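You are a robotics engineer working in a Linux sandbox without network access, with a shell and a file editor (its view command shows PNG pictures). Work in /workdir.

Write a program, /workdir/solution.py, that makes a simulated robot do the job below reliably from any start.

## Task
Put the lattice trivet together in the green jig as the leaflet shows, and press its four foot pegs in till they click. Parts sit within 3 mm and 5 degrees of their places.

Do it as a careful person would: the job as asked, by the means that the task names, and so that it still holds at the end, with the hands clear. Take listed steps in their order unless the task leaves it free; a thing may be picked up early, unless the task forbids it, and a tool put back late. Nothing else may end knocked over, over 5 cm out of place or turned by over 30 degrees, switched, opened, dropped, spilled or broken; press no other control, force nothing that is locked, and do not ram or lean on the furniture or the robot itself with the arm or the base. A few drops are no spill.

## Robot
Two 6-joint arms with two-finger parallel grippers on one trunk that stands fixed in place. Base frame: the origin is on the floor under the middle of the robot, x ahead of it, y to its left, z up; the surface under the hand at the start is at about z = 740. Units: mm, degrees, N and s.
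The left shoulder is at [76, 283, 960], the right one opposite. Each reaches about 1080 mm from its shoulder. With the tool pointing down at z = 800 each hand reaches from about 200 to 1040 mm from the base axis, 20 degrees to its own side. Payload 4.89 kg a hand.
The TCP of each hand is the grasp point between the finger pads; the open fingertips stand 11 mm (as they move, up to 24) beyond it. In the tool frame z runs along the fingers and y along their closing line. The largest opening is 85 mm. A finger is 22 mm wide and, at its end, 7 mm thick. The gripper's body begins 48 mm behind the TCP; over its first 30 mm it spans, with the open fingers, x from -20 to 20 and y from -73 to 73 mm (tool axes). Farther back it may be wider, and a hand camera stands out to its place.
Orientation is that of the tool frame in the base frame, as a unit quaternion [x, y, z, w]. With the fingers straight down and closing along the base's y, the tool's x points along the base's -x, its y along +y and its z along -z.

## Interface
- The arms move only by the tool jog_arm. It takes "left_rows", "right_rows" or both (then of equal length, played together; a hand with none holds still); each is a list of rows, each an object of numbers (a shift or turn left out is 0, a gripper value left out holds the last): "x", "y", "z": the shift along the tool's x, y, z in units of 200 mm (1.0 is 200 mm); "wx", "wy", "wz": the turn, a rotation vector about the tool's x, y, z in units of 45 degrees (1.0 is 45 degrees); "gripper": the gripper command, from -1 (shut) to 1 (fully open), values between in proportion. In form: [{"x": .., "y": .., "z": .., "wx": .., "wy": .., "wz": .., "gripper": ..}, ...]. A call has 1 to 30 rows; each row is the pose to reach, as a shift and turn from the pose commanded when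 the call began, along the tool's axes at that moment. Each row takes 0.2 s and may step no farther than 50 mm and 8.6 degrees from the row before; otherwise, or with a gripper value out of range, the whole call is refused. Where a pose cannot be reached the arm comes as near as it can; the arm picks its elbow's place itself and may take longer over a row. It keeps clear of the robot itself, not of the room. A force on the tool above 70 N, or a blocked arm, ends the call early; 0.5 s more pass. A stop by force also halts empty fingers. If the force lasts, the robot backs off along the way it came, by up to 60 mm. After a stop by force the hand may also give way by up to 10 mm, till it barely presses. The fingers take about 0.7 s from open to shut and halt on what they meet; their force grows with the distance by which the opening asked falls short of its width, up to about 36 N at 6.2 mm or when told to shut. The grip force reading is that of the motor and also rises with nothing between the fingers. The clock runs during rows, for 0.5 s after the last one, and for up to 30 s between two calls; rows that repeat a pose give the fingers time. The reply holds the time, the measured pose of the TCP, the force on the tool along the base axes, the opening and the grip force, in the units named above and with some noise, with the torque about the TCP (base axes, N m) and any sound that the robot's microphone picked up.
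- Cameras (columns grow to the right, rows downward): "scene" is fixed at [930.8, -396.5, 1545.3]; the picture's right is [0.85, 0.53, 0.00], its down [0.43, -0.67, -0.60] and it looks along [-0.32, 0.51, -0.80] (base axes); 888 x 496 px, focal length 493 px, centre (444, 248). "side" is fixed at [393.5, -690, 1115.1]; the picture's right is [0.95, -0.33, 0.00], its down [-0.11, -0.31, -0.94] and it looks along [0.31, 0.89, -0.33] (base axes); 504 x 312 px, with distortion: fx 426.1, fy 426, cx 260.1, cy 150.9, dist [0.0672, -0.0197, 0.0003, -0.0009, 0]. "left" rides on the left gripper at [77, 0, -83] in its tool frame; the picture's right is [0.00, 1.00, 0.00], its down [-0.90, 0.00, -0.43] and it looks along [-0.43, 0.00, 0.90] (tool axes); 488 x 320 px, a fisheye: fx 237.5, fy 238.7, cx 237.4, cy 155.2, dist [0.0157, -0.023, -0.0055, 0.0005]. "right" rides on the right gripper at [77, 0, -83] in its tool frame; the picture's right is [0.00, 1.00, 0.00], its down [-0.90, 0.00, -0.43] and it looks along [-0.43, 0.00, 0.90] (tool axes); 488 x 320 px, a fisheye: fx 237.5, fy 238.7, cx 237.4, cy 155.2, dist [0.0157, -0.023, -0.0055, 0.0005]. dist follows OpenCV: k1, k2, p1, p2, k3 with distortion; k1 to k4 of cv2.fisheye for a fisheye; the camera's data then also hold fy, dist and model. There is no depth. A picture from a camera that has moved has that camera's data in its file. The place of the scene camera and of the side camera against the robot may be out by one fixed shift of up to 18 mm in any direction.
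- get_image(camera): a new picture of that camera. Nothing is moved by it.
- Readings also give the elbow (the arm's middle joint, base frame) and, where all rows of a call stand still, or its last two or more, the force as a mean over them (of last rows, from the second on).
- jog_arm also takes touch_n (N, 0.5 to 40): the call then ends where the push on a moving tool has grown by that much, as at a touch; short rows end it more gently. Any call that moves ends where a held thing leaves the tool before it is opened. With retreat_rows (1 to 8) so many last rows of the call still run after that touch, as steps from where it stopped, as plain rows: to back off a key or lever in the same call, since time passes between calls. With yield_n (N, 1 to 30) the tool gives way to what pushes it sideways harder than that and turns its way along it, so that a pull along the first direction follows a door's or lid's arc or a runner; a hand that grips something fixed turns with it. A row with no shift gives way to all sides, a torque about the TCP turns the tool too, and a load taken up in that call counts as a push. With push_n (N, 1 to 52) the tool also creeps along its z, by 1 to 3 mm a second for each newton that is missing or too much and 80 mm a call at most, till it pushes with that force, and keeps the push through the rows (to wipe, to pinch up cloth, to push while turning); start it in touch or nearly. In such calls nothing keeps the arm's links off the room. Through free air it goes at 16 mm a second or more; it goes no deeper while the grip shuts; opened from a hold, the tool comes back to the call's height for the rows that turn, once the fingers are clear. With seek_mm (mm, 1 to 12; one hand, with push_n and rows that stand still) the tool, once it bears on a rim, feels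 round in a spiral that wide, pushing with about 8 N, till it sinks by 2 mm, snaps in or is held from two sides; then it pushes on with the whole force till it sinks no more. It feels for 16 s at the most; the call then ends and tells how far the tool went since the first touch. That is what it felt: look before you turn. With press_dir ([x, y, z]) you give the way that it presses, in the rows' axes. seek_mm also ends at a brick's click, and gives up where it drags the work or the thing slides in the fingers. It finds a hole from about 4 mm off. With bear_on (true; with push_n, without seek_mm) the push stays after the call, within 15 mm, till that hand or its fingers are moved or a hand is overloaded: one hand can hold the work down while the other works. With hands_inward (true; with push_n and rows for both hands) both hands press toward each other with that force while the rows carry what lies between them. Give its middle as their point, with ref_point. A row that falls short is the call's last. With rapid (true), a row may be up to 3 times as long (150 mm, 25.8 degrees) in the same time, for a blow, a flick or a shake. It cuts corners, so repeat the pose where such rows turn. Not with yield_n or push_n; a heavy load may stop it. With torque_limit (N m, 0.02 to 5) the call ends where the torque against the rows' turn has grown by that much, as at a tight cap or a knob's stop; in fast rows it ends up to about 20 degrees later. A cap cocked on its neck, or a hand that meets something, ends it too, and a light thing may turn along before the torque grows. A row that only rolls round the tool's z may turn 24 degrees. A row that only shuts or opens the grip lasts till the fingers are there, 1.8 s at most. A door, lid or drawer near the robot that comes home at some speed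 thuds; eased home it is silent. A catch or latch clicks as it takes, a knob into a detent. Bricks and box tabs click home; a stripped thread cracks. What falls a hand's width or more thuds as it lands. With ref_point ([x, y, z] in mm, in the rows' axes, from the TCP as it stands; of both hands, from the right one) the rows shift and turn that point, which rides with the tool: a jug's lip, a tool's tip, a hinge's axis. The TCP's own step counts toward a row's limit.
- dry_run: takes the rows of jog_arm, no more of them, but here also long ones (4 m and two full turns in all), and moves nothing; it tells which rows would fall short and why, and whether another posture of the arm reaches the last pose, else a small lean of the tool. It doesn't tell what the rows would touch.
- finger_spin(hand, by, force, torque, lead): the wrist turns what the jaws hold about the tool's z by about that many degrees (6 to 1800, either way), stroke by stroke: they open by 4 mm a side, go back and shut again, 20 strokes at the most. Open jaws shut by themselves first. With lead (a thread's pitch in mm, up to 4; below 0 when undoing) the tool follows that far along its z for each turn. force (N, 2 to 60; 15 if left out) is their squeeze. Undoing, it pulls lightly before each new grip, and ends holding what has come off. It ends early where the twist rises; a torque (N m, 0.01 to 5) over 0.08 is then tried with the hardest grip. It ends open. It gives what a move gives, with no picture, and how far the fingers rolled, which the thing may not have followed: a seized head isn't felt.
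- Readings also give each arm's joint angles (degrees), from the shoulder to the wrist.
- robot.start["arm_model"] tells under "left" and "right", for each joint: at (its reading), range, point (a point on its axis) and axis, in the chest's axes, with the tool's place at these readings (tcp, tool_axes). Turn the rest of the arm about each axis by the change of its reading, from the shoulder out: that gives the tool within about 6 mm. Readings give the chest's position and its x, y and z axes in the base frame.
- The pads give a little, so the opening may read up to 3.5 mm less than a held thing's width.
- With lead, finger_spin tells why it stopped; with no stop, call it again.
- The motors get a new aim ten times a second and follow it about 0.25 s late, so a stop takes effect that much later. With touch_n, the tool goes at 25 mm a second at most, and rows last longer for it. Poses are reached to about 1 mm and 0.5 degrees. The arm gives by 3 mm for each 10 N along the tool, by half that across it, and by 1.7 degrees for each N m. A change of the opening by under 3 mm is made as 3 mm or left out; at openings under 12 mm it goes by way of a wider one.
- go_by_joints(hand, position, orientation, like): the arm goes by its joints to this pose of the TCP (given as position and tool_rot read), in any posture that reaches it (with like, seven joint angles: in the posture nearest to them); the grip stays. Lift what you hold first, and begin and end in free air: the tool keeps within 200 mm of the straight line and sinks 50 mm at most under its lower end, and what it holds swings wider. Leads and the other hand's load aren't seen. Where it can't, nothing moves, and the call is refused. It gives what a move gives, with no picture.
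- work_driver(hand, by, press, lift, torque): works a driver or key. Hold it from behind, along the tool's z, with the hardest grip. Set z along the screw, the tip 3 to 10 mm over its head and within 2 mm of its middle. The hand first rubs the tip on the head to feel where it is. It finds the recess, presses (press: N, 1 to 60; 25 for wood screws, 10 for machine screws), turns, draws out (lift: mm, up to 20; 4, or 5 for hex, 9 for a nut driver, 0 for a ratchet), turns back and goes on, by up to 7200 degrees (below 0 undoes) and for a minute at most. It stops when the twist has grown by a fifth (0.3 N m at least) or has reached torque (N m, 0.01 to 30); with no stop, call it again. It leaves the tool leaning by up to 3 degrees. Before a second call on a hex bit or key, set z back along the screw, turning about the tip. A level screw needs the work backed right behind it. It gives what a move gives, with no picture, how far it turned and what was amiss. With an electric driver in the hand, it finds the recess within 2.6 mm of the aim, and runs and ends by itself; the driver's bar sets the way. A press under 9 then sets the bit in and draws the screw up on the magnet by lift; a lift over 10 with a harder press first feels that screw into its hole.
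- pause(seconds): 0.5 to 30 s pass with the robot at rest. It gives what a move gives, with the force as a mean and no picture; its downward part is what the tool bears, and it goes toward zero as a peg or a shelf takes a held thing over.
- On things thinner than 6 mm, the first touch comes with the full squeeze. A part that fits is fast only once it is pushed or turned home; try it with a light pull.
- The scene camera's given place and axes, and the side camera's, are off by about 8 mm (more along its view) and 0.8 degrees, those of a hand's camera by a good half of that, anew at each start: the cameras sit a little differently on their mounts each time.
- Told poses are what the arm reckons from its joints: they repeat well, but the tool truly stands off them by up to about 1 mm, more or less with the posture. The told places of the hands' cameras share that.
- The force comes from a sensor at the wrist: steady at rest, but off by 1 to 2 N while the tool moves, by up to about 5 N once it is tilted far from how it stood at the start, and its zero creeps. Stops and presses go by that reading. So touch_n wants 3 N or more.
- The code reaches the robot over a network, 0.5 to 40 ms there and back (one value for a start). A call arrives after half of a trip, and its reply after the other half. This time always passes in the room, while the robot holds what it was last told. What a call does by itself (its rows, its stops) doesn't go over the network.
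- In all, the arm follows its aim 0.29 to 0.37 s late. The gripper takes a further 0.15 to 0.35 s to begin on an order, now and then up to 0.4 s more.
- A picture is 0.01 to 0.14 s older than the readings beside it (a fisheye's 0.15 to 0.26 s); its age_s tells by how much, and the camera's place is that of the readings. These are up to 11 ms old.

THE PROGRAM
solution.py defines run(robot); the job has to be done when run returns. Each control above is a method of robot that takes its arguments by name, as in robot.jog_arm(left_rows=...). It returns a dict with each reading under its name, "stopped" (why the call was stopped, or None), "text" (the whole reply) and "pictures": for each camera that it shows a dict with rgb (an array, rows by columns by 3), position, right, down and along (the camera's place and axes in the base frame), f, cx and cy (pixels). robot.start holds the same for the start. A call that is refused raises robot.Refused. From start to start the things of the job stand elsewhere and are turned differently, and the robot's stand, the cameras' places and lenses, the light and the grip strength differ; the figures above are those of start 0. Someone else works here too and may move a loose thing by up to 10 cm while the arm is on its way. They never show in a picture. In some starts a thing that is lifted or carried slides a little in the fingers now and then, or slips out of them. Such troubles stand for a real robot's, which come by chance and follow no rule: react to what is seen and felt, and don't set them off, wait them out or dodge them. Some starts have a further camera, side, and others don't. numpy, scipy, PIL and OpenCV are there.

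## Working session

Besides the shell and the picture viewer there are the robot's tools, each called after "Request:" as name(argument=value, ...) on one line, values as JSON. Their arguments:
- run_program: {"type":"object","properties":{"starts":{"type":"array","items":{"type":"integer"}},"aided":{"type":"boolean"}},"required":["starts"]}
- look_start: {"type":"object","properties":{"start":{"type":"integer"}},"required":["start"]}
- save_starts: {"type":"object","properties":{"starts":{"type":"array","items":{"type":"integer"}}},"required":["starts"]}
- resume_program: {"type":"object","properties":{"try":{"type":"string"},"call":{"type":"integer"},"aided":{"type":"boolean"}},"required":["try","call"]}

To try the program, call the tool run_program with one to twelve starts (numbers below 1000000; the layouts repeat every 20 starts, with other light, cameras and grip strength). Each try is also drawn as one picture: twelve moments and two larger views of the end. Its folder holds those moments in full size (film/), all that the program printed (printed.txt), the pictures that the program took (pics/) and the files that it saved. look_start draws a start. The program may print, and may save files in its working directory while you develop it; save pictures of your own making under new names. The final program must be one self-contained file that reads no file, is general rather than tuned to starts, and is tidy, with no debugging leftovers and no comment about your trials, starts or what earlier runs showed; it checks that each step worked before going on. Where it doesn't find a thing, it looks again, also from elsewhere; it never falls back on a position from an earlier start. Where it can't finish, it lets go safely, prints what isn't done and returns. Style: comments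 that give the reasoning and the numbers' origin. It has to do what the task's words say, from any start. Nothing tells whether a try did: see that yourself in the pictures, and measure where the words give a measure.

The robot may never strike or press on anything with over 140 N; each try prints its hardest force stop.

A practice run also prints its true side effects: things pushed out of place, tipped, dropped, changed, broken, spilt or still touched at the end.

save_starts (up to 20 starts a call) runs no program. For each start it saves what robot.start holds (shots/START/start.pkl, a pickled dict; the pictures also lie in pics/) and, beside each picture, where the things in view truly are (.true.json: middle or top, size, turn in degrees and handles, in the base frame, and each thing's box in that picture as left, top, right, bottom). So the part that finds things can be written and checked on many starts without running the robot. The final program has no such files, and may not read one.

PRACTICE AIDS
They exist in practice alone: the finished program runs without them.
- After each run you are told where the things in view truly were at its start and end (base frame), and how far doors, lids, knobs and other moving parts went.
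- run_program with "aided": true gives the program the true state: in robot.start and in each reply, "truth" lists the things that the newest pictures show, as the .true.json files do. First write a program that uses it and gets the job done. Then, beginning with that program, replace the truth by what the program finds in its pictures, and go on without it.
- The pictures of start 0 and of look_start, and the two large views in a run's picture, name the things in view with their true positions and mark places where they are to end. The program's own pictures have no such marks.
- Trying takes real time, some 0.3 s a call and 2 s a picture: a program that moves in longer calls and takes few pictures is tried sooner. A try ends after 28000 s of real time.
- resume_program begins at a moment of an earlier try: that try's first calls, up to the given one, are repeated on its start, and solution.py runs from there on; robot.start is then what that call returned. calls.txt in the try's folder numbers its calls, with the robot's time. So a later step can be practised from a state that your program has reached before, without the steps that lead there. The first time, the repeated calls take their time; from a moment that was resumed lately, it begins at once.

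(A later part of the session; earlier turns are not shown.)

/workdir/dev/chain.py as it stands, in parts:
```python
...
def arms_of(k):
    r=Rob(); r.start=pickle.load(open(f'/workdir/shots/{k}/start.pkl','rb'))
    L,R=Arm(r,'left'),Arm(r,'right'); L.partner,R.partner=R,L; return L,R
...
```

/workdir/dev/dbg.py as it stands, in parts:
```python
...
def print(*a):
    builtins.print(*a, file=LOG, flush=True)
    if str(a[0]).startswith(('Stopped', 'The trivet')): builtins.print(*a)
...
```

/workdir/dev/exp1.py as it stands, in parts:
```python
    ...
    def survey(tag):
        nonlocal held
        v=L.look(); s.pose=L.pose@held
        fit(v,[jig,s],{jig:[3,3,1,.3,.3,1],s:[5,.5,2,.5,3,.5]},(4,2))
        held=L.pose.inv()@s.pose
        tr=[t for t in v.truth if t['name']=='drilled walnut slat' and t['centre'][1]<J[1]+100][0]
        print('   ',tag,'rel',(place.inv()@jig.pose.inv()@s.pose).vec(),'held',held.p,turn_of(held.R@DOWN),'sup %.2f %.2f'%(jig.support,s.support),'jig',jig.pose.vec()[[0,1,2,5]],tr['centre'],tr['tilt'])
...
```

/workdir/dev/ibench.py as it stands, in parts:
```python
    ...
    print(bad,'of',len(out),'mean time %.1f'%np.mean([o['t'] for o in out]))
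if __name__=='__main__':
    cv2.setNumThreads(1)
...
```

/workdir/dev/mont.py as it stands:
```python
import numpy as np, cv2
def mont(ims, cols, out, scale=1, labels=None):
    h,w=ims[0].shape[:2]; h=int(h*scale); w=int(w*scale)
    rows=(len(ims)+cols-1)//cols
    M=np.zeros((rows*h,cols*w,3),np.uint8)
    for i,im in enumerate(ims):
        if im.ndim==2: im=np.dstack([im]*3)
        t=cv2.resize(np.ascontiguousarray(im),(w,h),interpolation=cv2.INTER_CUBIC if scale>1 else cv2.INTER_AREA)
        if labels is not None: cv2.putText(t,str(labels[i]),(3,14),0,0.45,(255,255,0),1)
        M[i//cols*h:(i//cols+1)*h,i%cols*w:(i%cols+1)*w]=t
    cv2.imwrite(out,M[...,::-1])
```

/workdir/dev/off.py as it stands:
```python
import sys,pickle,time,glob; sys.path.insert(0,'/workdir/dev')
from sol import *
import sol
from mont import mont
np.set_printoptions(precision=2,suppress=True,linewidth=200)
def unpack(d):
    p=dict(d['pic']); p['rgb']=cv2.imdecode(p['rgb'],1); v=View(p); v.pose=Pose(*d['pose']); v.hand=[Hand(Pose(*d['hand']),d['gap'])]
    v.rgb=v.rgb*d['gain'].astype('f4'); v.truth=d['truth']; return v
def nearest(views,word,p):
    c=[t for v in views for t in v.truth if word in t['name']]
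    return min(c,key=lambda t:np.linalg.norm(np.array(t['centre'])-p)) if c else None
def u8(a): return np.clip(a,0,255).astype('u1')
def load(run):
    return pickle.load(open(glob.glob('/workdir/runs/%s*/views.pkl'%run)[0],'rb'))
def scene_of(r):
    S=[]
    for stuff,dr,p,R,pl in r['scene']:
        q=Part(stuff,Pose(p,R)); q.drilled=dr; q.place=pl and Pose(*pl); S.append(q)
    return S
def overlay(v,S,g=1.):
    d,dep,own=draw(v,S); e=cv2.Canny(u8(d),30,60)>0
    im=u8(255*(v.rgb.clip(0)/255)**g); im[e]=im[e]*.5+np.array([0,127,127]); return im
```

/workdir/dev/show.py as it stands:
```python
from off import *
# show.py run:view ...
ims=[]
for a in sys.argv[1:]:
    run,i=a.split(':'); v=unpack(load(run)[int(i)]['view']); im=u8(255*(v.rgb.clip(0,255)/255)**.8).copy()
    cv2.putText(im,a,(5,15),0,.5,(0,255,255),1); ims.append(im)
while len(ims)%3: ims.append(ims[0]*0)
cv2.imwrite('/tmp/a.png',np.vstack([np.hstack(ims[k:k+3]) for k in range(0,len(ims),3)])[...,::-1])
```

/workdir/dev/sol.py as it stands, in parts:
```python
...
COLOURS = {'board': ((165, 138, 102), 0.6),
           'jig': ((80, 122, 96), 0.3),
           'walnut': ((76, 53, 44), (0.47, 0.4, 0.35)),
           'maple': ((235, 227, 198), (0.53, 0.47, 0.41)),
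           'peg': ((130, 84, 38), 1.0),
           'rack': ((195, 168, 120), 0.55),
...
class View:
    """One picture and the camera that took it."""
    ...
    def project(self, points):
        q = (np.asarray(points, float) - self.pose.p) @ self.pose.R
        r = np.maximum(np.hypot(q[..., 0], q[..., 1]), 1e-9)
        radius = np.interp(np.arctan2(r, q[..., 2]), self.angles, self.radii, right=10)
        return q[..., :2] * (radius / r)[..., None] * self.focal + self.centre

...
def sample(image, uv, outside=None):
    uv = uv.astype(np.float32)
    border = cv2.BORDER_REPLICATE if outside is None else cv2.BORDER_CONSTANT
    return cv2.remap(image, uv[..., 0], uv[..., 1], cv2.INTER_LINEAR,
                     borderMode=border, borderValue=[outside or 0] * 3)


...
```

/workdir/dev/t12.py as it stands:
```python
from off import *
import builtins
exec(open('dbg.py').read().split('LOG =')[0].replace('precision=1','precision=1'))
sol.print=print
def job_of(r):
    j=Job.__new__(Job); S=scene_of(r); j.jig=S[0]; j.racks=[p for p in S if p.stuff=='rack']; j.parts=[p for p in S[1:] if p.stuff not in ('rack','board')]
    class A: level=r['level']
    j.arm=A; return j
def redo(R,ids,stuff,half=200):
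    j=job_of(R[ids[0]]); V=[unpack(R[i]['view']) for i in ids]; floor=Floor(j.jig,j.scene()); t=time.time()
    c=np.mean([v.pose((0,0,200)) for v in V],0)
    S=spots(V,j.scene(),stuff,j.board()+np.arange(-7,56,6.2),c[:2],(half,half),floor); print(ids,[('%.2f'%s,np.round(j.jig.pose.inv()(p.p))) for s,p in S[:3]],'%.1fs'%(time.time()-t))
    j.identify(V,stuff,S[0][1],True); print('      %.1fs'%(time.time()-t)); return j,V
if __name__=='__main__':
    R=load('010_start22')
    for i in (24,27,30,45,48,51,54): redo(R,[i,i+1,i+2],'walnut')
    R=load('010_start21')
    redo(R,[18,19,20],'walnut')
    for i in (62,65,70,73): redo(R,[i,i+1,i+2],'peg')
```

```bash
cd /workdir/dev && python3 show.py 019_start156:6 019_start156:7 019_start156:8 019_start156:22 019_start156:23 019_start156:24
```

```text
(no output)
```

View /tmp/a.png

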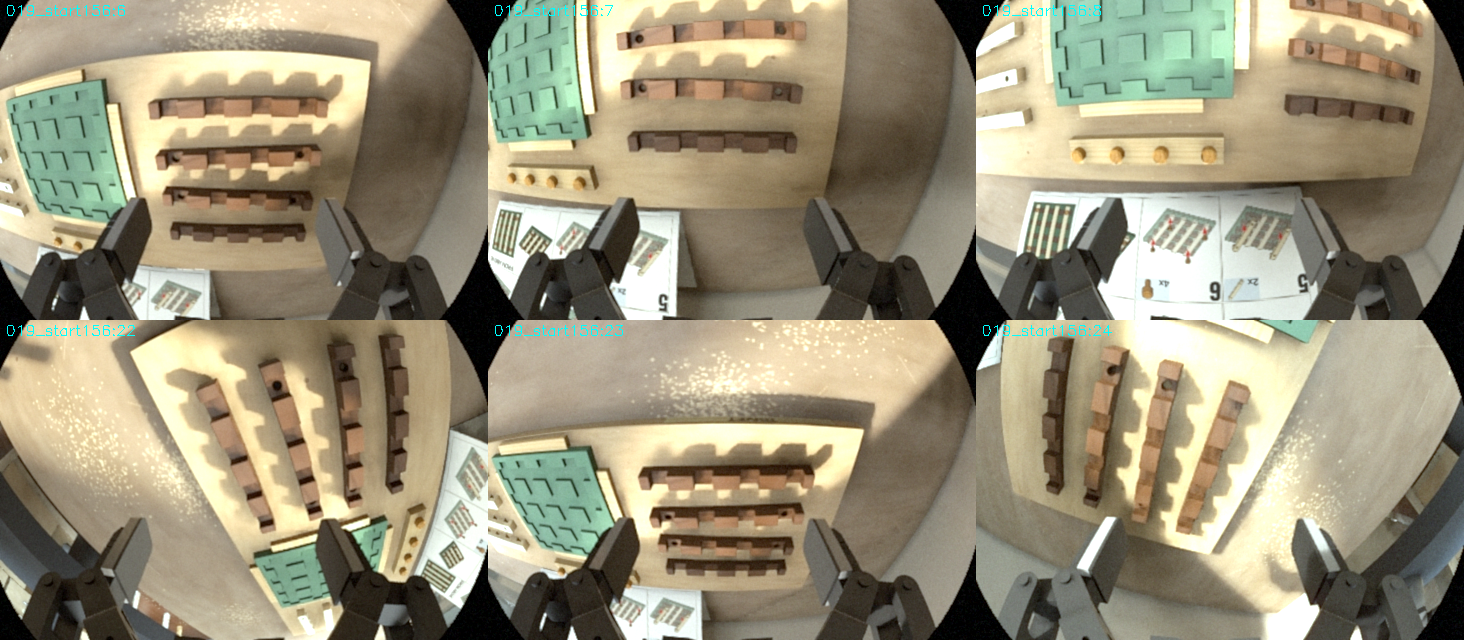

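Request:
save_starts(starts=[156,1000,1001,1002,1003,1004,1005,1006,1007,1008,1009,1010,1011,1012,1013,1014,1015,1016,1017,1018])

```text
shots/156: start.pkl, pics/000_scene.true.json, pics/000_right.true.json, pics/000_left.true.json, pics/000_side.true.json
shots/1000: start.pkl, pics/000_scene.true.json, pics/000_right.true.json, pics/000_left.true.json, pics/000_side.true.json
shots/1001: start.pkl, pics/000_scene.true.json, pics/000_right.true.json, pics/000_left.true.json, pics/000_side.true.json
shots/1002: start.pkl, pics/000_scene.true.json, pics/000_right.true.json, pics/000_left.true.json, pics/000_side.true.json
shots/1003: start.pkl, pics/000_scene.true.json, pics/000_right.true.json, pics/000_left.true.json, pics/000_side.true.json
shots/1004: start.pkl, pics/000_scene.true.json, pics/000_right.true.json, pics/000_left.true.json, pics/000_side.true.json
shots/1005: start.pkl, pics/000_scene.true.json, pics/000_right.true.json, pics/000_left.true.json, pics/000_side.true.json
shots/1006: start.pkl, pics/000_scene.true.json, pics/000_right.true.json, pics/000_left.true.json, pics/000_side.true.json
shots/1007: start.pkl, pics/000_scene.true.json, pics/000_right.true.json, pics/000_left.true.json, pics/000_side.true.json
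shots/1008: start.pkl, pics/000_scene.true.json, pics/000_right.true.json, pics/000_left.true.json, pics/000_side.true.json
shots/1009: start.pkl, pics/000_scene.true.json, pics/000_right.true.json, pics/000_left.true.json, pics/000_side.true.json
shots/1010: start.pkl, pics/000_scene.true.json, pics/000_right.true.json, pics/000_left.true.json, pics/000_side.true.json
shots/1011: start.pkl, pics/000_scene.true.json, pics/000_right.true.json, pics/000_left.true.json, pics/000_side.true.json
shots/1012: start.pkl, pics/000_scene.true.json, pics/000_right.true.json, pics/000_left.true.json, pics/000_side.true.json
shots/1013: start.pkl, pics/000_scene.true.json, pics/000_right.true.json, pics/000_left.true.json, pics/000_side.true.json
shots/1014: start.pkl, pics/000_scene.true.json, pics/000_right.true.json, pics/000_left.true.json, pics/000_side.true.json
shots/1015: start.pkl, pics/000_scene.true.json, pics/000_right.true.json, pics/000_left.true.json, pics/000_side.true.json
shots/1016: start.pkl, pics/000_scene.true.json, pics/000_right.true.json, pics/000_left.true.json, pics/000_side.true.json
shots/1017: start.pkl, pics/000_scene.true.json, pics/000_right.true.json, pics/000_left.true.json, pics/000_side.true.json
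shots/1018: start.pkl, pics/000_scene.true.json, pics/000_right.true.json, pics/000_left.true.json, pics/000_side.true.json
```

```bash
cd /workdir/dev && cat > survey.py <<'E'
from off import *
import json
def board(k):
    s=pickle.load(open(f'/workdir/shots/{k}/start.pkl','rb')); v=View(s['pictures']['scene'])
    T=json.load(open(f'/workdir/shots/{k}/pics/000_scene.true.json')); T=T if isinstance(T,list) else T.get('things',T)
    c=[t for t in T if 'jig' in t['name']]
    c=np.array(c[0]['centre']) if c else np.array([t for t in T if 'board' in t['name']][0]['centre'])-(42,0,0)
    y,x=np.meshgrid(np.arange(430,-430,-3.),np.arange(240,-160,-3.))
    return u8(sample(v.rgb,v.project(np.dstack([x+c[0],y+c[1],x*0+770]))))
if __name__=='__main__':
    ims=[]
    for k in sys.argv[1:]:
        im=board(k).copy(); cv2.putText(im,k,(2,14),0,.5,(0,255,255),1); ims.append(im)
    while len(ims)%5: ims.append(ims[0]*0)
    cv2.imwrite('/tmp/a.png',np.vstack([np.hstack(ims[k:k+5]) for k in range(0,len(ims),5)])[...,::-1])
E
ls ../shots | wc -l; python3 survey.py 156 $(seq 1000 1018) $(seq 0 19)
```

```text
40
```

View /tmp/a.png

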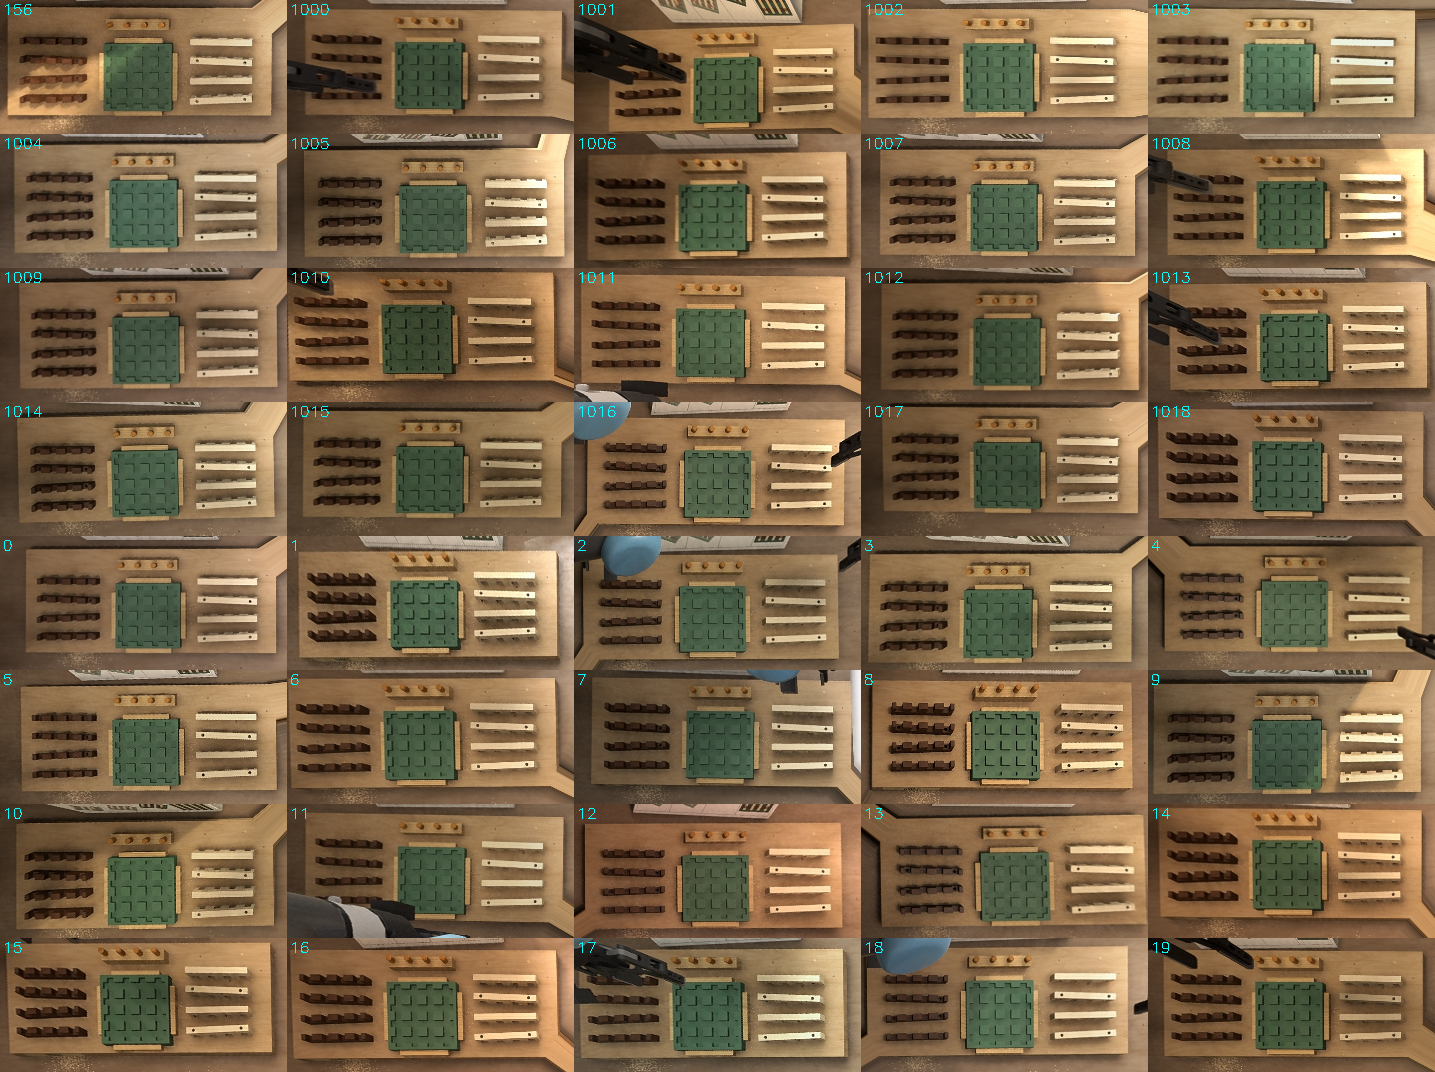

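Request:
save_starts(starts=[1019,1020,1021,1022,1023,1024,1025,1026,1027,1028,1029,1030,1031,1032,1033,1034,1035,1036,1037,1038])

```text
shots/1019: start.pkl, pics/000_scene.true.json, pics/000_right.true.json, pics/000_left.true.json, pics/000_side.true.json
shots/1020: start.pkl, pics/000_scene.true.json, pics/000_right.true.json, pics/000_left.true.json, pics/000_side.true.json
shots/1021: start.pkl, pics/000_scene.true.json, pics/000_right.true.json, pics/000_left.true.json, pics/000_side.true.json
shots/1022: start.pkl, pics/000_scene.true.json, pics/000_right.true.json, pics/000_left.true.json, pics/000_side.true.json
shots/1023: start.pkl, pics/000_scene.true.json, pics/000_right.true.json, pics/000_left.true.json, pics/000_side.true.json
shots/1024: start.pkl, pics/000_scene.true.json, pics/000_right.true.json, pics/000_left.true.json, pics/000_side.true.json
shots/1025: start.pkl, pics/000_scene.true.json, pics/000_right.true.json, pics/000_left.true.json, pics/000_side.true.json
shots/1026: start.pkl, pics/000_scene.true.json, pics/000_right.true.json, pics/000_left.true.json, pics/000_side.true.json
shots/1027: start.pkl, pics/000_scene.true.json, pics/000_right.true.json, pics/000_left.true.json, pics/000_side.true.json
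shots/1028: start.pkl, pics/000_scene.true.json, pics/000_right.true.json, pics/000_left.true.json, pics/000_side.true.json
shots/1029: start.pkl, pics/000_scene.true.json, pics/000_right.true.json, pics/000_left.true.json, pics/000_side.true.json
shots/1030: start.pkl, pics/000_scene.true.json, pics/000_right.true.json, pics/000_left.true.json, pics/000_side.true.json
shots/1031: start.pkl, pics/000_scene.true.json, pics/000_right.true.json, pics/000_left.true.json, pics/000_side.true.json
shots/1032: start.pkl, pics/000_scene.true.json, pics/000_right.true.json, pics/000_left.true.json, pics/000_side.true.json
shots/1033: start.pkl, pics/000_scene.true.json, pics/000_right.true.json, pics/000_left.true.json, pics/000_side.true.json
shots/1034: start.pkl, pics/000_scene.true.json, pics/000_right.true.json, pics/000_left.true.json, pics/000_side.true.json
shots/1035: start.pkl, pics/000_scene.true.json, pics/000_right.true.json, pics/000_left.true.json, pics/000_side.true.json
shots/1036: start.pkl, pics/000_scene.true.json, pics/000_right.true.json, pics/000_left.true.json, pics/000_side.true.json
shots/1037: start.pkl, pics/000_scene.true.json, pics/000_right.true.json, pics/000_left.true.json, pics/000_side.true.json
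shots/1038: start.pkl, pics/000_scene.true.json, pics/000_right.true.json, pics/000_left.true.json, pics/000_side.true.json
```

Request:
save_starts(starts=[1039,1040,1041,1042,1043,1044,1045,1046,1047,1048,1049,1050,1051,1052,1053,1054,1055,1056,1057,1058])

```text
shots/1039: start.pkl, pics/000_scene.true.json, pics/000_right.true.json, pics/000_left.true.json, pics/000_side.true.json
shots/1040: start.pkl, pics/000_scene.true.json, pics/000_right.true.json, pics/000_left.true.json, pics/000_side.true.json
shots/1041: start.pkl, pics/000_scene.true.json, pics/000_right.true.json, pics/000_left.true.json, pics/000_side.true.json
shots/1042: start.pkl, pics/000_scene.true.json, pics/000_right.true.json, pics/000_left.true.json, pics/000_side.true.json
shots/1043: start.pkl, pics/000_scene.true.json, pics/000_right.true.json, pics/000_left.true.json, pics/000_side.true.json
shots/1044: start.pkl, pics/000_scene.true.json, pics/000_right.true.json, pics/000_left.true.json, pics/000_side.true.json
shots/1045: start.pkl, pics/000_scene.true.json, pics/000_right.true.json, pics/000_left.true.json, pics/000_side.true.json
shots/1046: start.pkl, pics/000_scene.true.json, pics/000_right.true.json, pics/000_left.true.json, pics/000_side.true.json
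shots/1047: start.pkl, pics/000_scene.true.json, pics/000_right.true.json, pics/000_left.true.json, pics/000_side.true.json
shots/1048: start.pkl, pics/000_scene.true.json, pics/000_right.true.json, pics/000_left.true.json, pics/000_side.true.json
shots/1049: start.pkl, pics/000_scene.true.json, pics/000_right.true.json, pics/000_left.true.json, pics/000_side.true.json
shots/1050: start.pkl, pics/000_scene.true.json, pics/000_right.true.json, pics/000_left.true.json, pics/000_side.true.json
shots/1051: start.pkl, pics/000_scene.true.json, pics/000_right.true.json, pics/000_left.true.json, pics/000_side.true.json
shots/1052: start.pkl, pics/000_scene.true.json, pics/000_right.true.json, pics/000_left.true.json, pics/000_side.true.json
shots/1053: start.pkl, pics/000_scene.true.json, pics/000_right.true.json, pics/000_left.true.json, pics/000_side.true.json
shots/1054: start.pkl, pics/000_scene.true.json, pics/000_right.true.json, pics/000_left.true.json, pics/000_side.true.json
shots/1055: start.pkl, pics/000_scene.true.json, pics/000_right.true.json, pics/000_left.true.json, pics/000_side.true.json
shots/1056: start.pkl, pics/000_scene.true.json, pics/000_right.true.json, pics/000_left.true.json, pics/000_side.true.json
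shots/1057: start.pkl, pics/000_scene.true.json, pics/000_right.true.json, pics/000_left.true.json, pics/000_side.true.json
shots/1058: start.pkl, pics/000_scene.true.json, pics/000_right.true.json, pics/000_left.true.json, pics/000_side.true.json
```

Request:
save_starts(starts=[1059,1060,1061,1062,1063,1064,1065,1066,1067,1068,1069,1070,1071,1072,1073,1074,1075,1076,1077,1078])

```text
shots/1059: start.pkl, pics/000_scene.true.json, pics/000_right.true.json, pics/000_left.true.json, pics/000_side.true.json
shots/1060: start.pkl, pics/000_scene.true.json, pics/000_right.true.json, pics/000_left.true.json, pics/000_side.true.json
shots/1061: start.pkl, pics/000_scene.true.json, pics/000_right.true.json, pics/000_left.true.json, pics/000_side.true.json
shots/1062: start.pkl, pics/000_scene.true.json, pics/000_right.true.json, pics/000_left.true.json, pics/000_side.true.json
shots/1063: start.pkl, pics/000_scene.true.json, pics/000_right.true.json, pics/000_left.true.json, pics/000_side.true.json
shots/1064: start.pkl, pics/000_scene.true.json, pics/000_right.true.json, pics/000_left.true.json, pics/000_side.true.json
shots/1065: start.pkl, pics/000_scene.true.json, pics/000_right.true.json, pics/000_left.true.json, pics/000_side.true.json
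shots/1066: start.pkl, pics/000_scene.true.json, pics/000_right.true.json, pics/000_left.true.json, pics/000_side.true.json
shots/1067: start.pkl, pics/000_scene.true.json, pics/000_right.true.json, pics/000_left.true.json, pics/000_side.true.json
shots/1068: start.pkl, pics/000_scene.true.json, pics/000_right.true.json, pics/000_left.true.json, pics/000_side.true.json
shots/1069: start.pkl, pics/000_scene.true.json, pics/000_right.true.json, pics/000_left.true.json, pics/000_side.true.json
shots/1070: start.pkl, pics/000_scene.true.json, pics/000_right.true.json, pics/000_left.true.json, pics/000_side.true.json
shots/1071: start.pkl, pics/000_scene.true.json, pics/000_right.true.json, pics/000_left.true.json, pics/000_side.true.json
shots/1072: start.pkl, pics/000_scene.true.json, pics/000_right.true.json, pics/000_left.true.json, pics/000_side.true.json
shots/1073: start.pkl, pics/000_scene.true.json, pics/000_right.true.json, pics/000_left.true.json, pics/000_side.true.json
shots/1074: start.pkl, pics/000_scene.true.json, pics/000_right.true.json, pics/000_left.true.json, pics/000_side.true.json
shots/1075: start.pkl, pics/000_scene.true.json, pics/000_right.true.json, pics/000_left.true.json, pics/000_side.true.json
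shots/1076: start.pkl, pics/000_scene.true.json, pics/000_right.true.json, pics/000_left.true.json, pics/000_side.true.json
shots/1077: start.pkl, pics/000_scene.true.json, pics/000_right.true.json, pics/000_left.true.json, pics/000_side.true.json
shots/1078: start.pkl, pics/000_scene.true.json, pics/000_right.true.json, pics/000_left.true.json, pics/000_side.true.json
```

Request:
save_starts(starts=[1079,1080,1081,1082,1083,1084,1085,1086,1087,1088,1089,1090,1091,1092,1093,1094,1095,1096,1097,1098])

```text
shots/1079: start.pkl, pics/000_scene.true.json, pics/000_right.true.json, pics/000_left.true.json, pics/000_side.true.json
shots/1080: start.pkl, pics/000_scene.true.json, pics/000_right.true.json, pics/000_left.true.json, pics/000_side.true.json
shots/1081: start.pkl, pics/000_scene.true.json, pics/000_right.true.json, pics/000_left.true.json, pics/000_side.true.json
shots/1082: start.pkl, pics/000_scene.true.json, pics/000_right.true.json, pics/000_left.true.json, pics/000_side.true.json
shots/1083: start.pkl, pics/000_scene.true.json, pics/000_right.true.json, pics/000_left.true.json, pics/000_side.true.json
shots/1084: start.pkl, pics/000_scene.true.json, pics/000_right.true.json, pics/000_left.true.json, pics/000_side.true.json
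shots/1085: start.pkl, pics/000_scene.true.json, pics/000_right.true.json, pics/000_left.true.json, pics/000_side.true.json
shots/1086: start.pkl, pics/000_scene.true.json, pics/000_right.true.json, pics/000_left.true.json, pics/000_side.true.json
shots/1087: start.pkl, pics/000_scene.true.json, pics/000_right.true.json, pics/000_left.true.json, pics/000_side.true.json
shots/1088: start.pkl, pics/000_scene.true.json, pics/000_right.true.json, pics/000_left.true.json, pics/000_side.true.json
shots/1089: start.pkl, pics/000_scene.true.json, pics/000_right.true.json, pics/000_left.true.json, pics/000_side.true.json
shots/1090: start.pkl, pics/000_scene.true.json, pics/000_right.true.json, pics/000_left.true.json, pics/000_side.true.json
shots/1091: start.pkl, pics/000_scene.true.json, pics/000_right.true.json, pics/000_left.true.json, pics/000_side.true.json
shots/1092: start.pkl, pics/000_scene.true.json, pics/000_right.true.json, pics/000_left.true.json, pics/000_side.true.json
shots/1093: start.pkl, pics/000_scene.true.json, pics/000_right.true.json, pics/000_left.true.json, pics/000_side.true.json
shots/1094: start.pkl, pics/000_scene.true.json, pics/000_right.true.json, pics/000_left.true.json, pics/000_side.true.json
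shots/1095: start.pkl, pics/000_scene.true.json, pics/000_right.true.json, pics/000_left.true.json, pics/000_side.true.json
shots/1096: start.pkl, pics/000_scene.true.json, pics/000_right.true.json, pics/000_left.true.json, pics/000_side.true.json
shots/1097: start.pkl, pics/000_scene.true.json, pics/000_right.true.json, pics/000_left.true.json, pics/000_side.true.json
shots/1098: start.pkl, pics/000_scene.true.json, pics/000_right.true.json, pics/000_left.true.json, pics/000_side.true.json
```

Request:
save_starts(starts=[1099,1100,1101,1102,1103,1104,1105,1106,1107,1108,1109,1110,1111,1112,1113,1114,1115,1116,1117,1118])

```text
shots/1099: start.pkl, pics/000_scene.true.json, pics/000_right.true.json, pics/000_left.true.json, pics/000_side.true.json
shots/1100: start.pkl, pics/000_scene.true.json, pics/000_right.true.json, pics/000_left.true.json, pics/000_side.true.json
shots/1101: start.pkl, pics/000_scene.true.json, pics/000_right.true.json, pics/000_left.true.json, pics/000_side.true.json
shots/1102: start.pkl, pics/000_scene.true.json, pics/000_right.true.json, pics/000_left.true.json, pics/000_side.true.json
shots/1103: start.pkl, pics/000_scene.true.json, pics/000_right.true.json, pics/000_left.true.json, pics/000_side.true.json
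shots/1104: start.pkl, pics/000_scene.true.json, pics/000_right.true.json, pics/000_left.true.json, pics/000_side.true.json
shots/1105: start.pkl, pics/000_scene.true.json, pics/000_right.true.json, pics/000_left.true.json, pics/000_side.true.json
shots/1106: start.pkl, pics/000_scene.true.json, pics/000_right.true.json, pics/000_left.true.json, pics/000_side.true.json
shots/1107: start.pkl, pics/000_scene.true.json, pics/000_right.true.json, pics/000_left.true.json, pics/000_side.true.json
shots/1108: start.pkl, pics/000_scene.true.json, pics/000_right.true.json, pics/000_left.true.json, pics/000_side.true.json
shots/1109: start.pkl, pics/000_scene.true.json, pics/000_right.true.json, pics/000_left.true.json, pics/000_side.true.json
shots/1110: start.pkl, pics/000_scene.true.json, pics/000_right.true.json, pics/000_left.true.json, pics/000_side.true.json
shots/1111: start.pkl, pics/000_scene.true.json, pics/000_right.true.json, pics/000_left.true.json, pics/000_side.true.json
shots/1112: start.pkl, pics/000_scene.true.json, pics/000_right.true.json, pics/000_left.true.json, pics/000_side.true.json
shots/1113: start.pkl, pics/000_scene.true.json, pics/000_right.true.json, pics/000_left.true.json, pics/000_side.true.json
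shots/1114: start.pkl, pics/000_scene.true.json, pics/000_right.true.json, pics/000_left.true.json, pics/000_side.true.json
shots/1115: start.pkl, pics/000_scene.true.json, pics/000_right.true.json, pics/000_left.true.json, pics/000_side.true.json
shots/1116: start.pkl, pics/000_scene.true.json, pics/000_right.true.json, pics/000_left.true.json, pics/000_side.true.json
shots/1117: start.pkl, pics/000_scene.true.json, pics/000_right.true.json, pics/000_left.true.json, pics/000_side.true.json
shots/1118: start.pkl, pics/000_scene.true.json, pics/000_right.true.json, pics/000_left.true.json, pics/000_side.true.json
```

Request:
save_starts(starts=[1119,1120,1121,1122,1123,1124,1125,1126,1127,1128,1129,1130,1131,1132,1133,1134,1135,1136,1137,1138])

```text
shots/1119: start.pkl, pics/000_scene.true.json, pics/000_right.true.json, pics/000_left.true.json, pics/000_side.true.json
shots/1120: start.pkl, pics/000_scene.true.json, pics/000_right.true.json, pics/000_left.true.json, pics/000_side.true.json
shots/1121: start.pkl, pics/000_scene.true.json, pics/000_right.true.json, pics/000_left.true.json, pics/000_side.true.json
shots/1122: start.pkl, pics/000_scene.true.json, pics/000_right.true.json, pics/000_left.true.json, pics/000_side.true.json
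shots/1123: start.pkl, pics/000_scene.true.json, pics/000_right.true.json, pics/000_left.true.json, pics/000_side.true.json
shots/1124: start.pkl, pics/000_scene.true.json, pics/000_right.true.json, pics/000_left.true.json, pics/000_side.true.json
shots/1125: start.pkl, pics/000_scene.true.json, pics/000_right.true.json, pics/000_left.true.json, pics/000_side.true.json
shots/1126: start.pkl, pics/000_scene.true.json, pics/000_right.true.json, pics/000_left.true.json, pics/000_side.true.json
shots/1127: start.pkl, pics/000_scene.true.json, pics/000_right.true.json, pics/000_left.true.json, pics/000_side.true.json
shots/1128: start.pkl, pics/000_scene.true.json, pics/000_right.true.json, pics/000_left.true.json, pics/000_side.true.json
shots/1129: start.pkl, pics/000_scene.true.json, pics/000_right.true.json, pics/000_left.true.json, pics/000_side.true.json
shots/1130: start.pkl, pics/000_scene.true.json, pics/000_right.true.json, pics/000_left.true.json, pics/000_side.true.json
shots/1131: start.pkl, pics/000_scene.true.json, pics/000_right.true.json, pics/000_left.true.json, pics/000_side.true.json
shots/1132: start.pkl, pics/000_scene.true.json, pics/000_right.true.json, pics/000_left.true.json, pics/000_side.true.json
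shots/1133: start.pkl, pics/000_scene.true.json, pics/000_right.true.json, pics/000_left.true.json, pics/000_side.true.json
shots/1134: start.pkl, pics/000_scene.true.json, pics/000_right.true.json, pics/000_left.true.json, pics/000_side.true.json
shots/1135: start.pkl, pics/000_scene.true.json, pics/000_right.true.json, pics/000_left.true.json, pics/000_side.true.json
shots/1136: start.pkl, pics/000_scene.true.json, pics/000_right.true.json, pics/000_left.true.json, pics/000_side.true.json
shots/1137: start.pkl, pics/000_scene.true.json, pics/000_right.true.json, pics/000_left.true.json, pics/000_side.true.json
shots/1138: start.pkl, pics/000_scene.true.json, pics/000_right.true.json, pics/000_left.true.json, pics/000_side.true.json
```

Request:
save_starts(starts=[1139,1140,1141,1142,1143,1144,1145,1146,1147,1148,1149,1150,1151,1152,1153,1154,1155,1156,1157,1158])

```text
shots/1139: start.pkl, pics/000_scene.true.json, pics/000_right.true.json, pics/000_left.true.json, pics/000_side.true.json
shots/1140: start.pkl, pics/000_scene.true.json, pics/000_right.true.json, pics/000_left.true.json, pics/000_side.true.json
shots/1141: start.pkl, pics/000_scene.true.json, pics/000_right.true.json, pics/000_left.true.json, pics/000_side.true.json
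shots/1142: start.pkl, pics/000_scene.true.json, pics/000_right.true.json, pics/000_left.true.json, pics/000_side.true.json
shots/1143: start.pkl, pics/000_scene.true.json, pics/000_right.true.json, pics/000_left.true.json, pics/000_side.true.json
shots/1144: start.pkl, pics/000_scene.true.json, pics/000_right.true.json, pics/000_left.true.json, pics/000_side.true.json
shots/1145: start.pkl, pics/000_scene.true.json, pics/000_right.true.json, pics/000_left.true.json, pics/000_side.true.json
shots/1146: start.pkl, pics/000_scene.true.json, pics/000_right.true.json, pics/000_left.true.json, pics/000_side.true.json
shots/1147: start.pkl, pics/000_scene.true.json, pics/000_right.true.json, pics/000_left.true.json, pics/000_side.true.json
shots/1148: start.pkl, pics/000_scene.true.json, pics/000_right.true.json, pics/000_left.true.json, pics/000_side.true.json
shots/1149: start.pkl, pics/000_scene.true.json, pics/000_right.true.json, pics/000_left.true.json, pics/000_side.true.json
shots/1150: start.pkl, pics/000_scene.true.json, pics/000_right.true.json, pics/000_left.true.json, pics/000_side.true.json
shots/1151: start.pkl, pics/000_scene.true.json, pics/000_right.true.json, pics/000_left.true.json, pics/000_side.true.json
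shots/1152: start.pkl, pics/000_scene.true.json, pics/000_right.true.json, pics/000_left.true.json, pics/000_side.true.json
shots/1153: start.pkl, pics/000_scene.true.json, pics/000_right.true.json, pics/000_left.true.json, pics/000_side.true.json
shots/1154: start.pkl, pics/000_scene.true.json, pics/000_right.true.json, pics/000_left.true.json, pics/000_side.true.json
shots/1155: start.pkl, pics/000_scene.true.json, pics/000_right.true.json, pics/000_left.true.json, pics/000_side.true.json
shots/1156: start.pkl, pics/000_scene.true.json, pics/000_right.true.json, pics/000_left.true.json, pics/000_side.true.json
shots/1157: start.pkl, pics/000_scene.true.json, pics/000_right.true.json, pics/000_left.true.json, pics/000_side.true.json
shots/1158: start.pkl, pics/000_scene.true.json, pics/000_right.true.json, pics/000_left.true.json, pics/000_side.true.json
```

```bash
cd /workdir/dev && export OMP_NUM_THREADS=1 && cat > survey2.py <<'E'
from survey import *
import os
out=[]
for k in sorted(os.listdir('/workdir/shots'),key=int):
    try: b=board(k).astype('f4')
    except Exception as e: print(k,'?',e); continue
    # rows: x 240..-160, cols: y 430..-430 ; local bright level = closing of red channel on wood-coloured pixels
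    r=cv2.blur(b[...,0],(3,3)); wood=(b[...,0]>b[...,2]*1.25)&(b[...,0]>b[...,1])
    def lev(x0,x1,y0,y1,q):
        s=np.s_[int((240-x1)/3):int((240-x0)/3),int((430-y1)/3):int((430-y0)/3)]
        v=r[s][wood[s]]; return np.percentile(v,q) if len(v)>50 else np.nan
    L=lev(-100,180,130,370,92); base=min(lev(140,185,130,370,50),lev(140,185,-370,-130,50),lev(-100,180,120,145,50),lev(-100,180,345,375,50),lev(-100,180,-375,-345,50))
    Rr=max(lev(-100,180,-375,-345,90),lev(140,185,-370,-130,90)); 
    g=b[int((240-80)/3):int((240+80)/3),int((430-80)/3):int((430+80)/3),1]; g=cv2.blur(g,(9,9)); J=np.percentile(g,95)/np.percentile(g,20)
    out.append((k,L/base,Rr/base,J,lev(120,185,-100,100,80)/base,base))
pickle.dump(out,open('/tmp/survey.pkl','wb'))
for i,n in ((1,'left'),(2,'right'),(3,'jig'),(4,'rack')): print(n,[(o[0],round(float(o[i]),2)) for o in sorted([o for o in out if o[i]==o[i]],key=lambda o:-o[i])[:12]])
print('dark',[(o[0],int(o[5])) for o in sorted([o for o in out if o[5]==o[5]],key=lambda o:o[5])[:6]])
E
python3 survey2.py
```

```text
1092 ? list index out of range
left [('1069', 5.72), ('1037', 3.52), ('17', 2.88), ('1077', 2.76), ('1001', 2.51), ('1157', 2.22), ('1135', 2.2), ('1149', 2.19), ('1057', 2.09), ('1086', 2.08), ('1047', 1.96), ('156', 1.84)]
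right [('1069', 8.8), ('1037', 7.79), ('1077', 5.24), ('17', 4.75), ('1057', 3.76), ('1001', 3.66), ('1108', 3.35), ('1086', 3.3), ('1151', 3.29), ('1135', 3.24), ('1058', 3.21), ('1054', 3.12)]
jig [('1070', 2.15), ('1112', 1.9), ('1001', 1.51), ('1003', 1.45), ('1130', 1.39), ('1065', 1.36), ('1071', 1.35), ('1010', 1.34), ('1123', 1.34), ('1057', 1.32), ('1089', 1.3), ('1064', 1.3)]
rack [('1069', 6.59), ('1037', 4.62), ('1077', 3.23), ('1001', 3.16), ('17', 2.98), ('1057', 2.5), ('1149', 2.49), ('1157', 2.47), ('1105', 2.41), ('1086', 2.37), ('1135', 2.31), ('1047', 2.29)]
dark [('1069', 28), ('1037', 32), ('1077', 38), ('17', 47), ('1001', 57), ('1055', 57)]
```

```bash
cd /workdir/dev && export OMP_NUM_THREADS=1 && python3 - <<'E'
from survey import *
ims=[]
for k in range(1019,1159):
    try: im=cv2.resize(board(k),(160,75),interpolation=cv2.INTER_AREA)
    except Exception: im=np.zeros((75,160,3),'u1')
    cv2.putText(im,str(k),(2,10),0,.38,(0,255,255),1); ims.append(im)
cv2.imwrite('/tmp/a.png',np.vstack([np.hstack(ims[k:k+10]) for k in range(0,len(ims),10)])[...,::-1])
E
```

```text
(no output)
```

View /tmp/a.png

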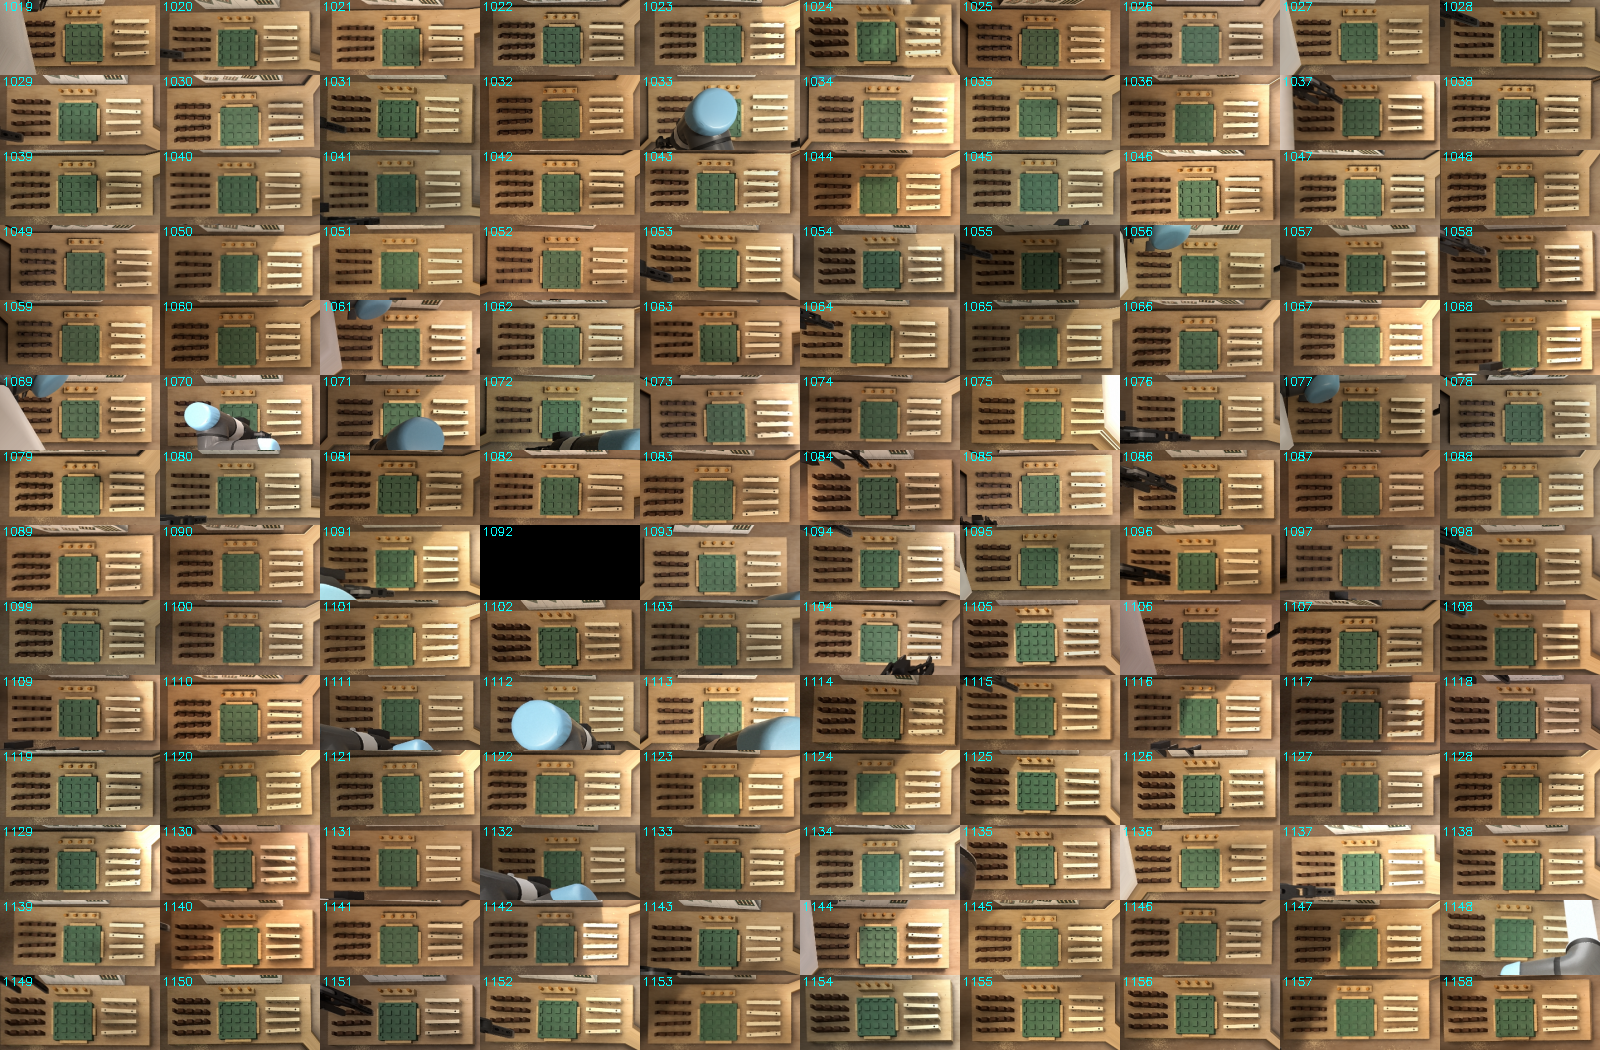

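```bash
cd /workdir/dev && export OMP_NUM_THREADS=1 && cat > t34.py <<'E'
from t12 import *
R=load('019_start156'); rows=[]
for i in (6,7,22,23,24):
    v=unpack(R[i]['view']); rgb=v.rgb
    log=np.log(cv2.GaussianBlur(rgb,None,.8)+1)-np.log(np.float32(COLOURS['board'][0])); light=log[...,1]; red,blue=log[...,0]-light,log[...,2]-light
    sun=cv2.morphologyEx(cv2.blur(light,(5,5)),cv2.MORPH_CLOSE,np.ones((33,33))).clip(0)
    t=[(red+.4*blue-.06)/.04,(-.4-light)/.2,(sun-.4-light)/.2]
    rows.append(np.hstack([u8(rgb)]+[np.dstack([u8(127+127*x.clip(-1,1))]*3) for x in t]))
cv2.imwrite('/tmp/a.png',cv2.resize(np.vstack(rows),None,fx=.7,fy=.7,interpolation=cv2.INTER_AREA)[...,::-1])
E
python3 t34.py
```

```text
(no output)
```

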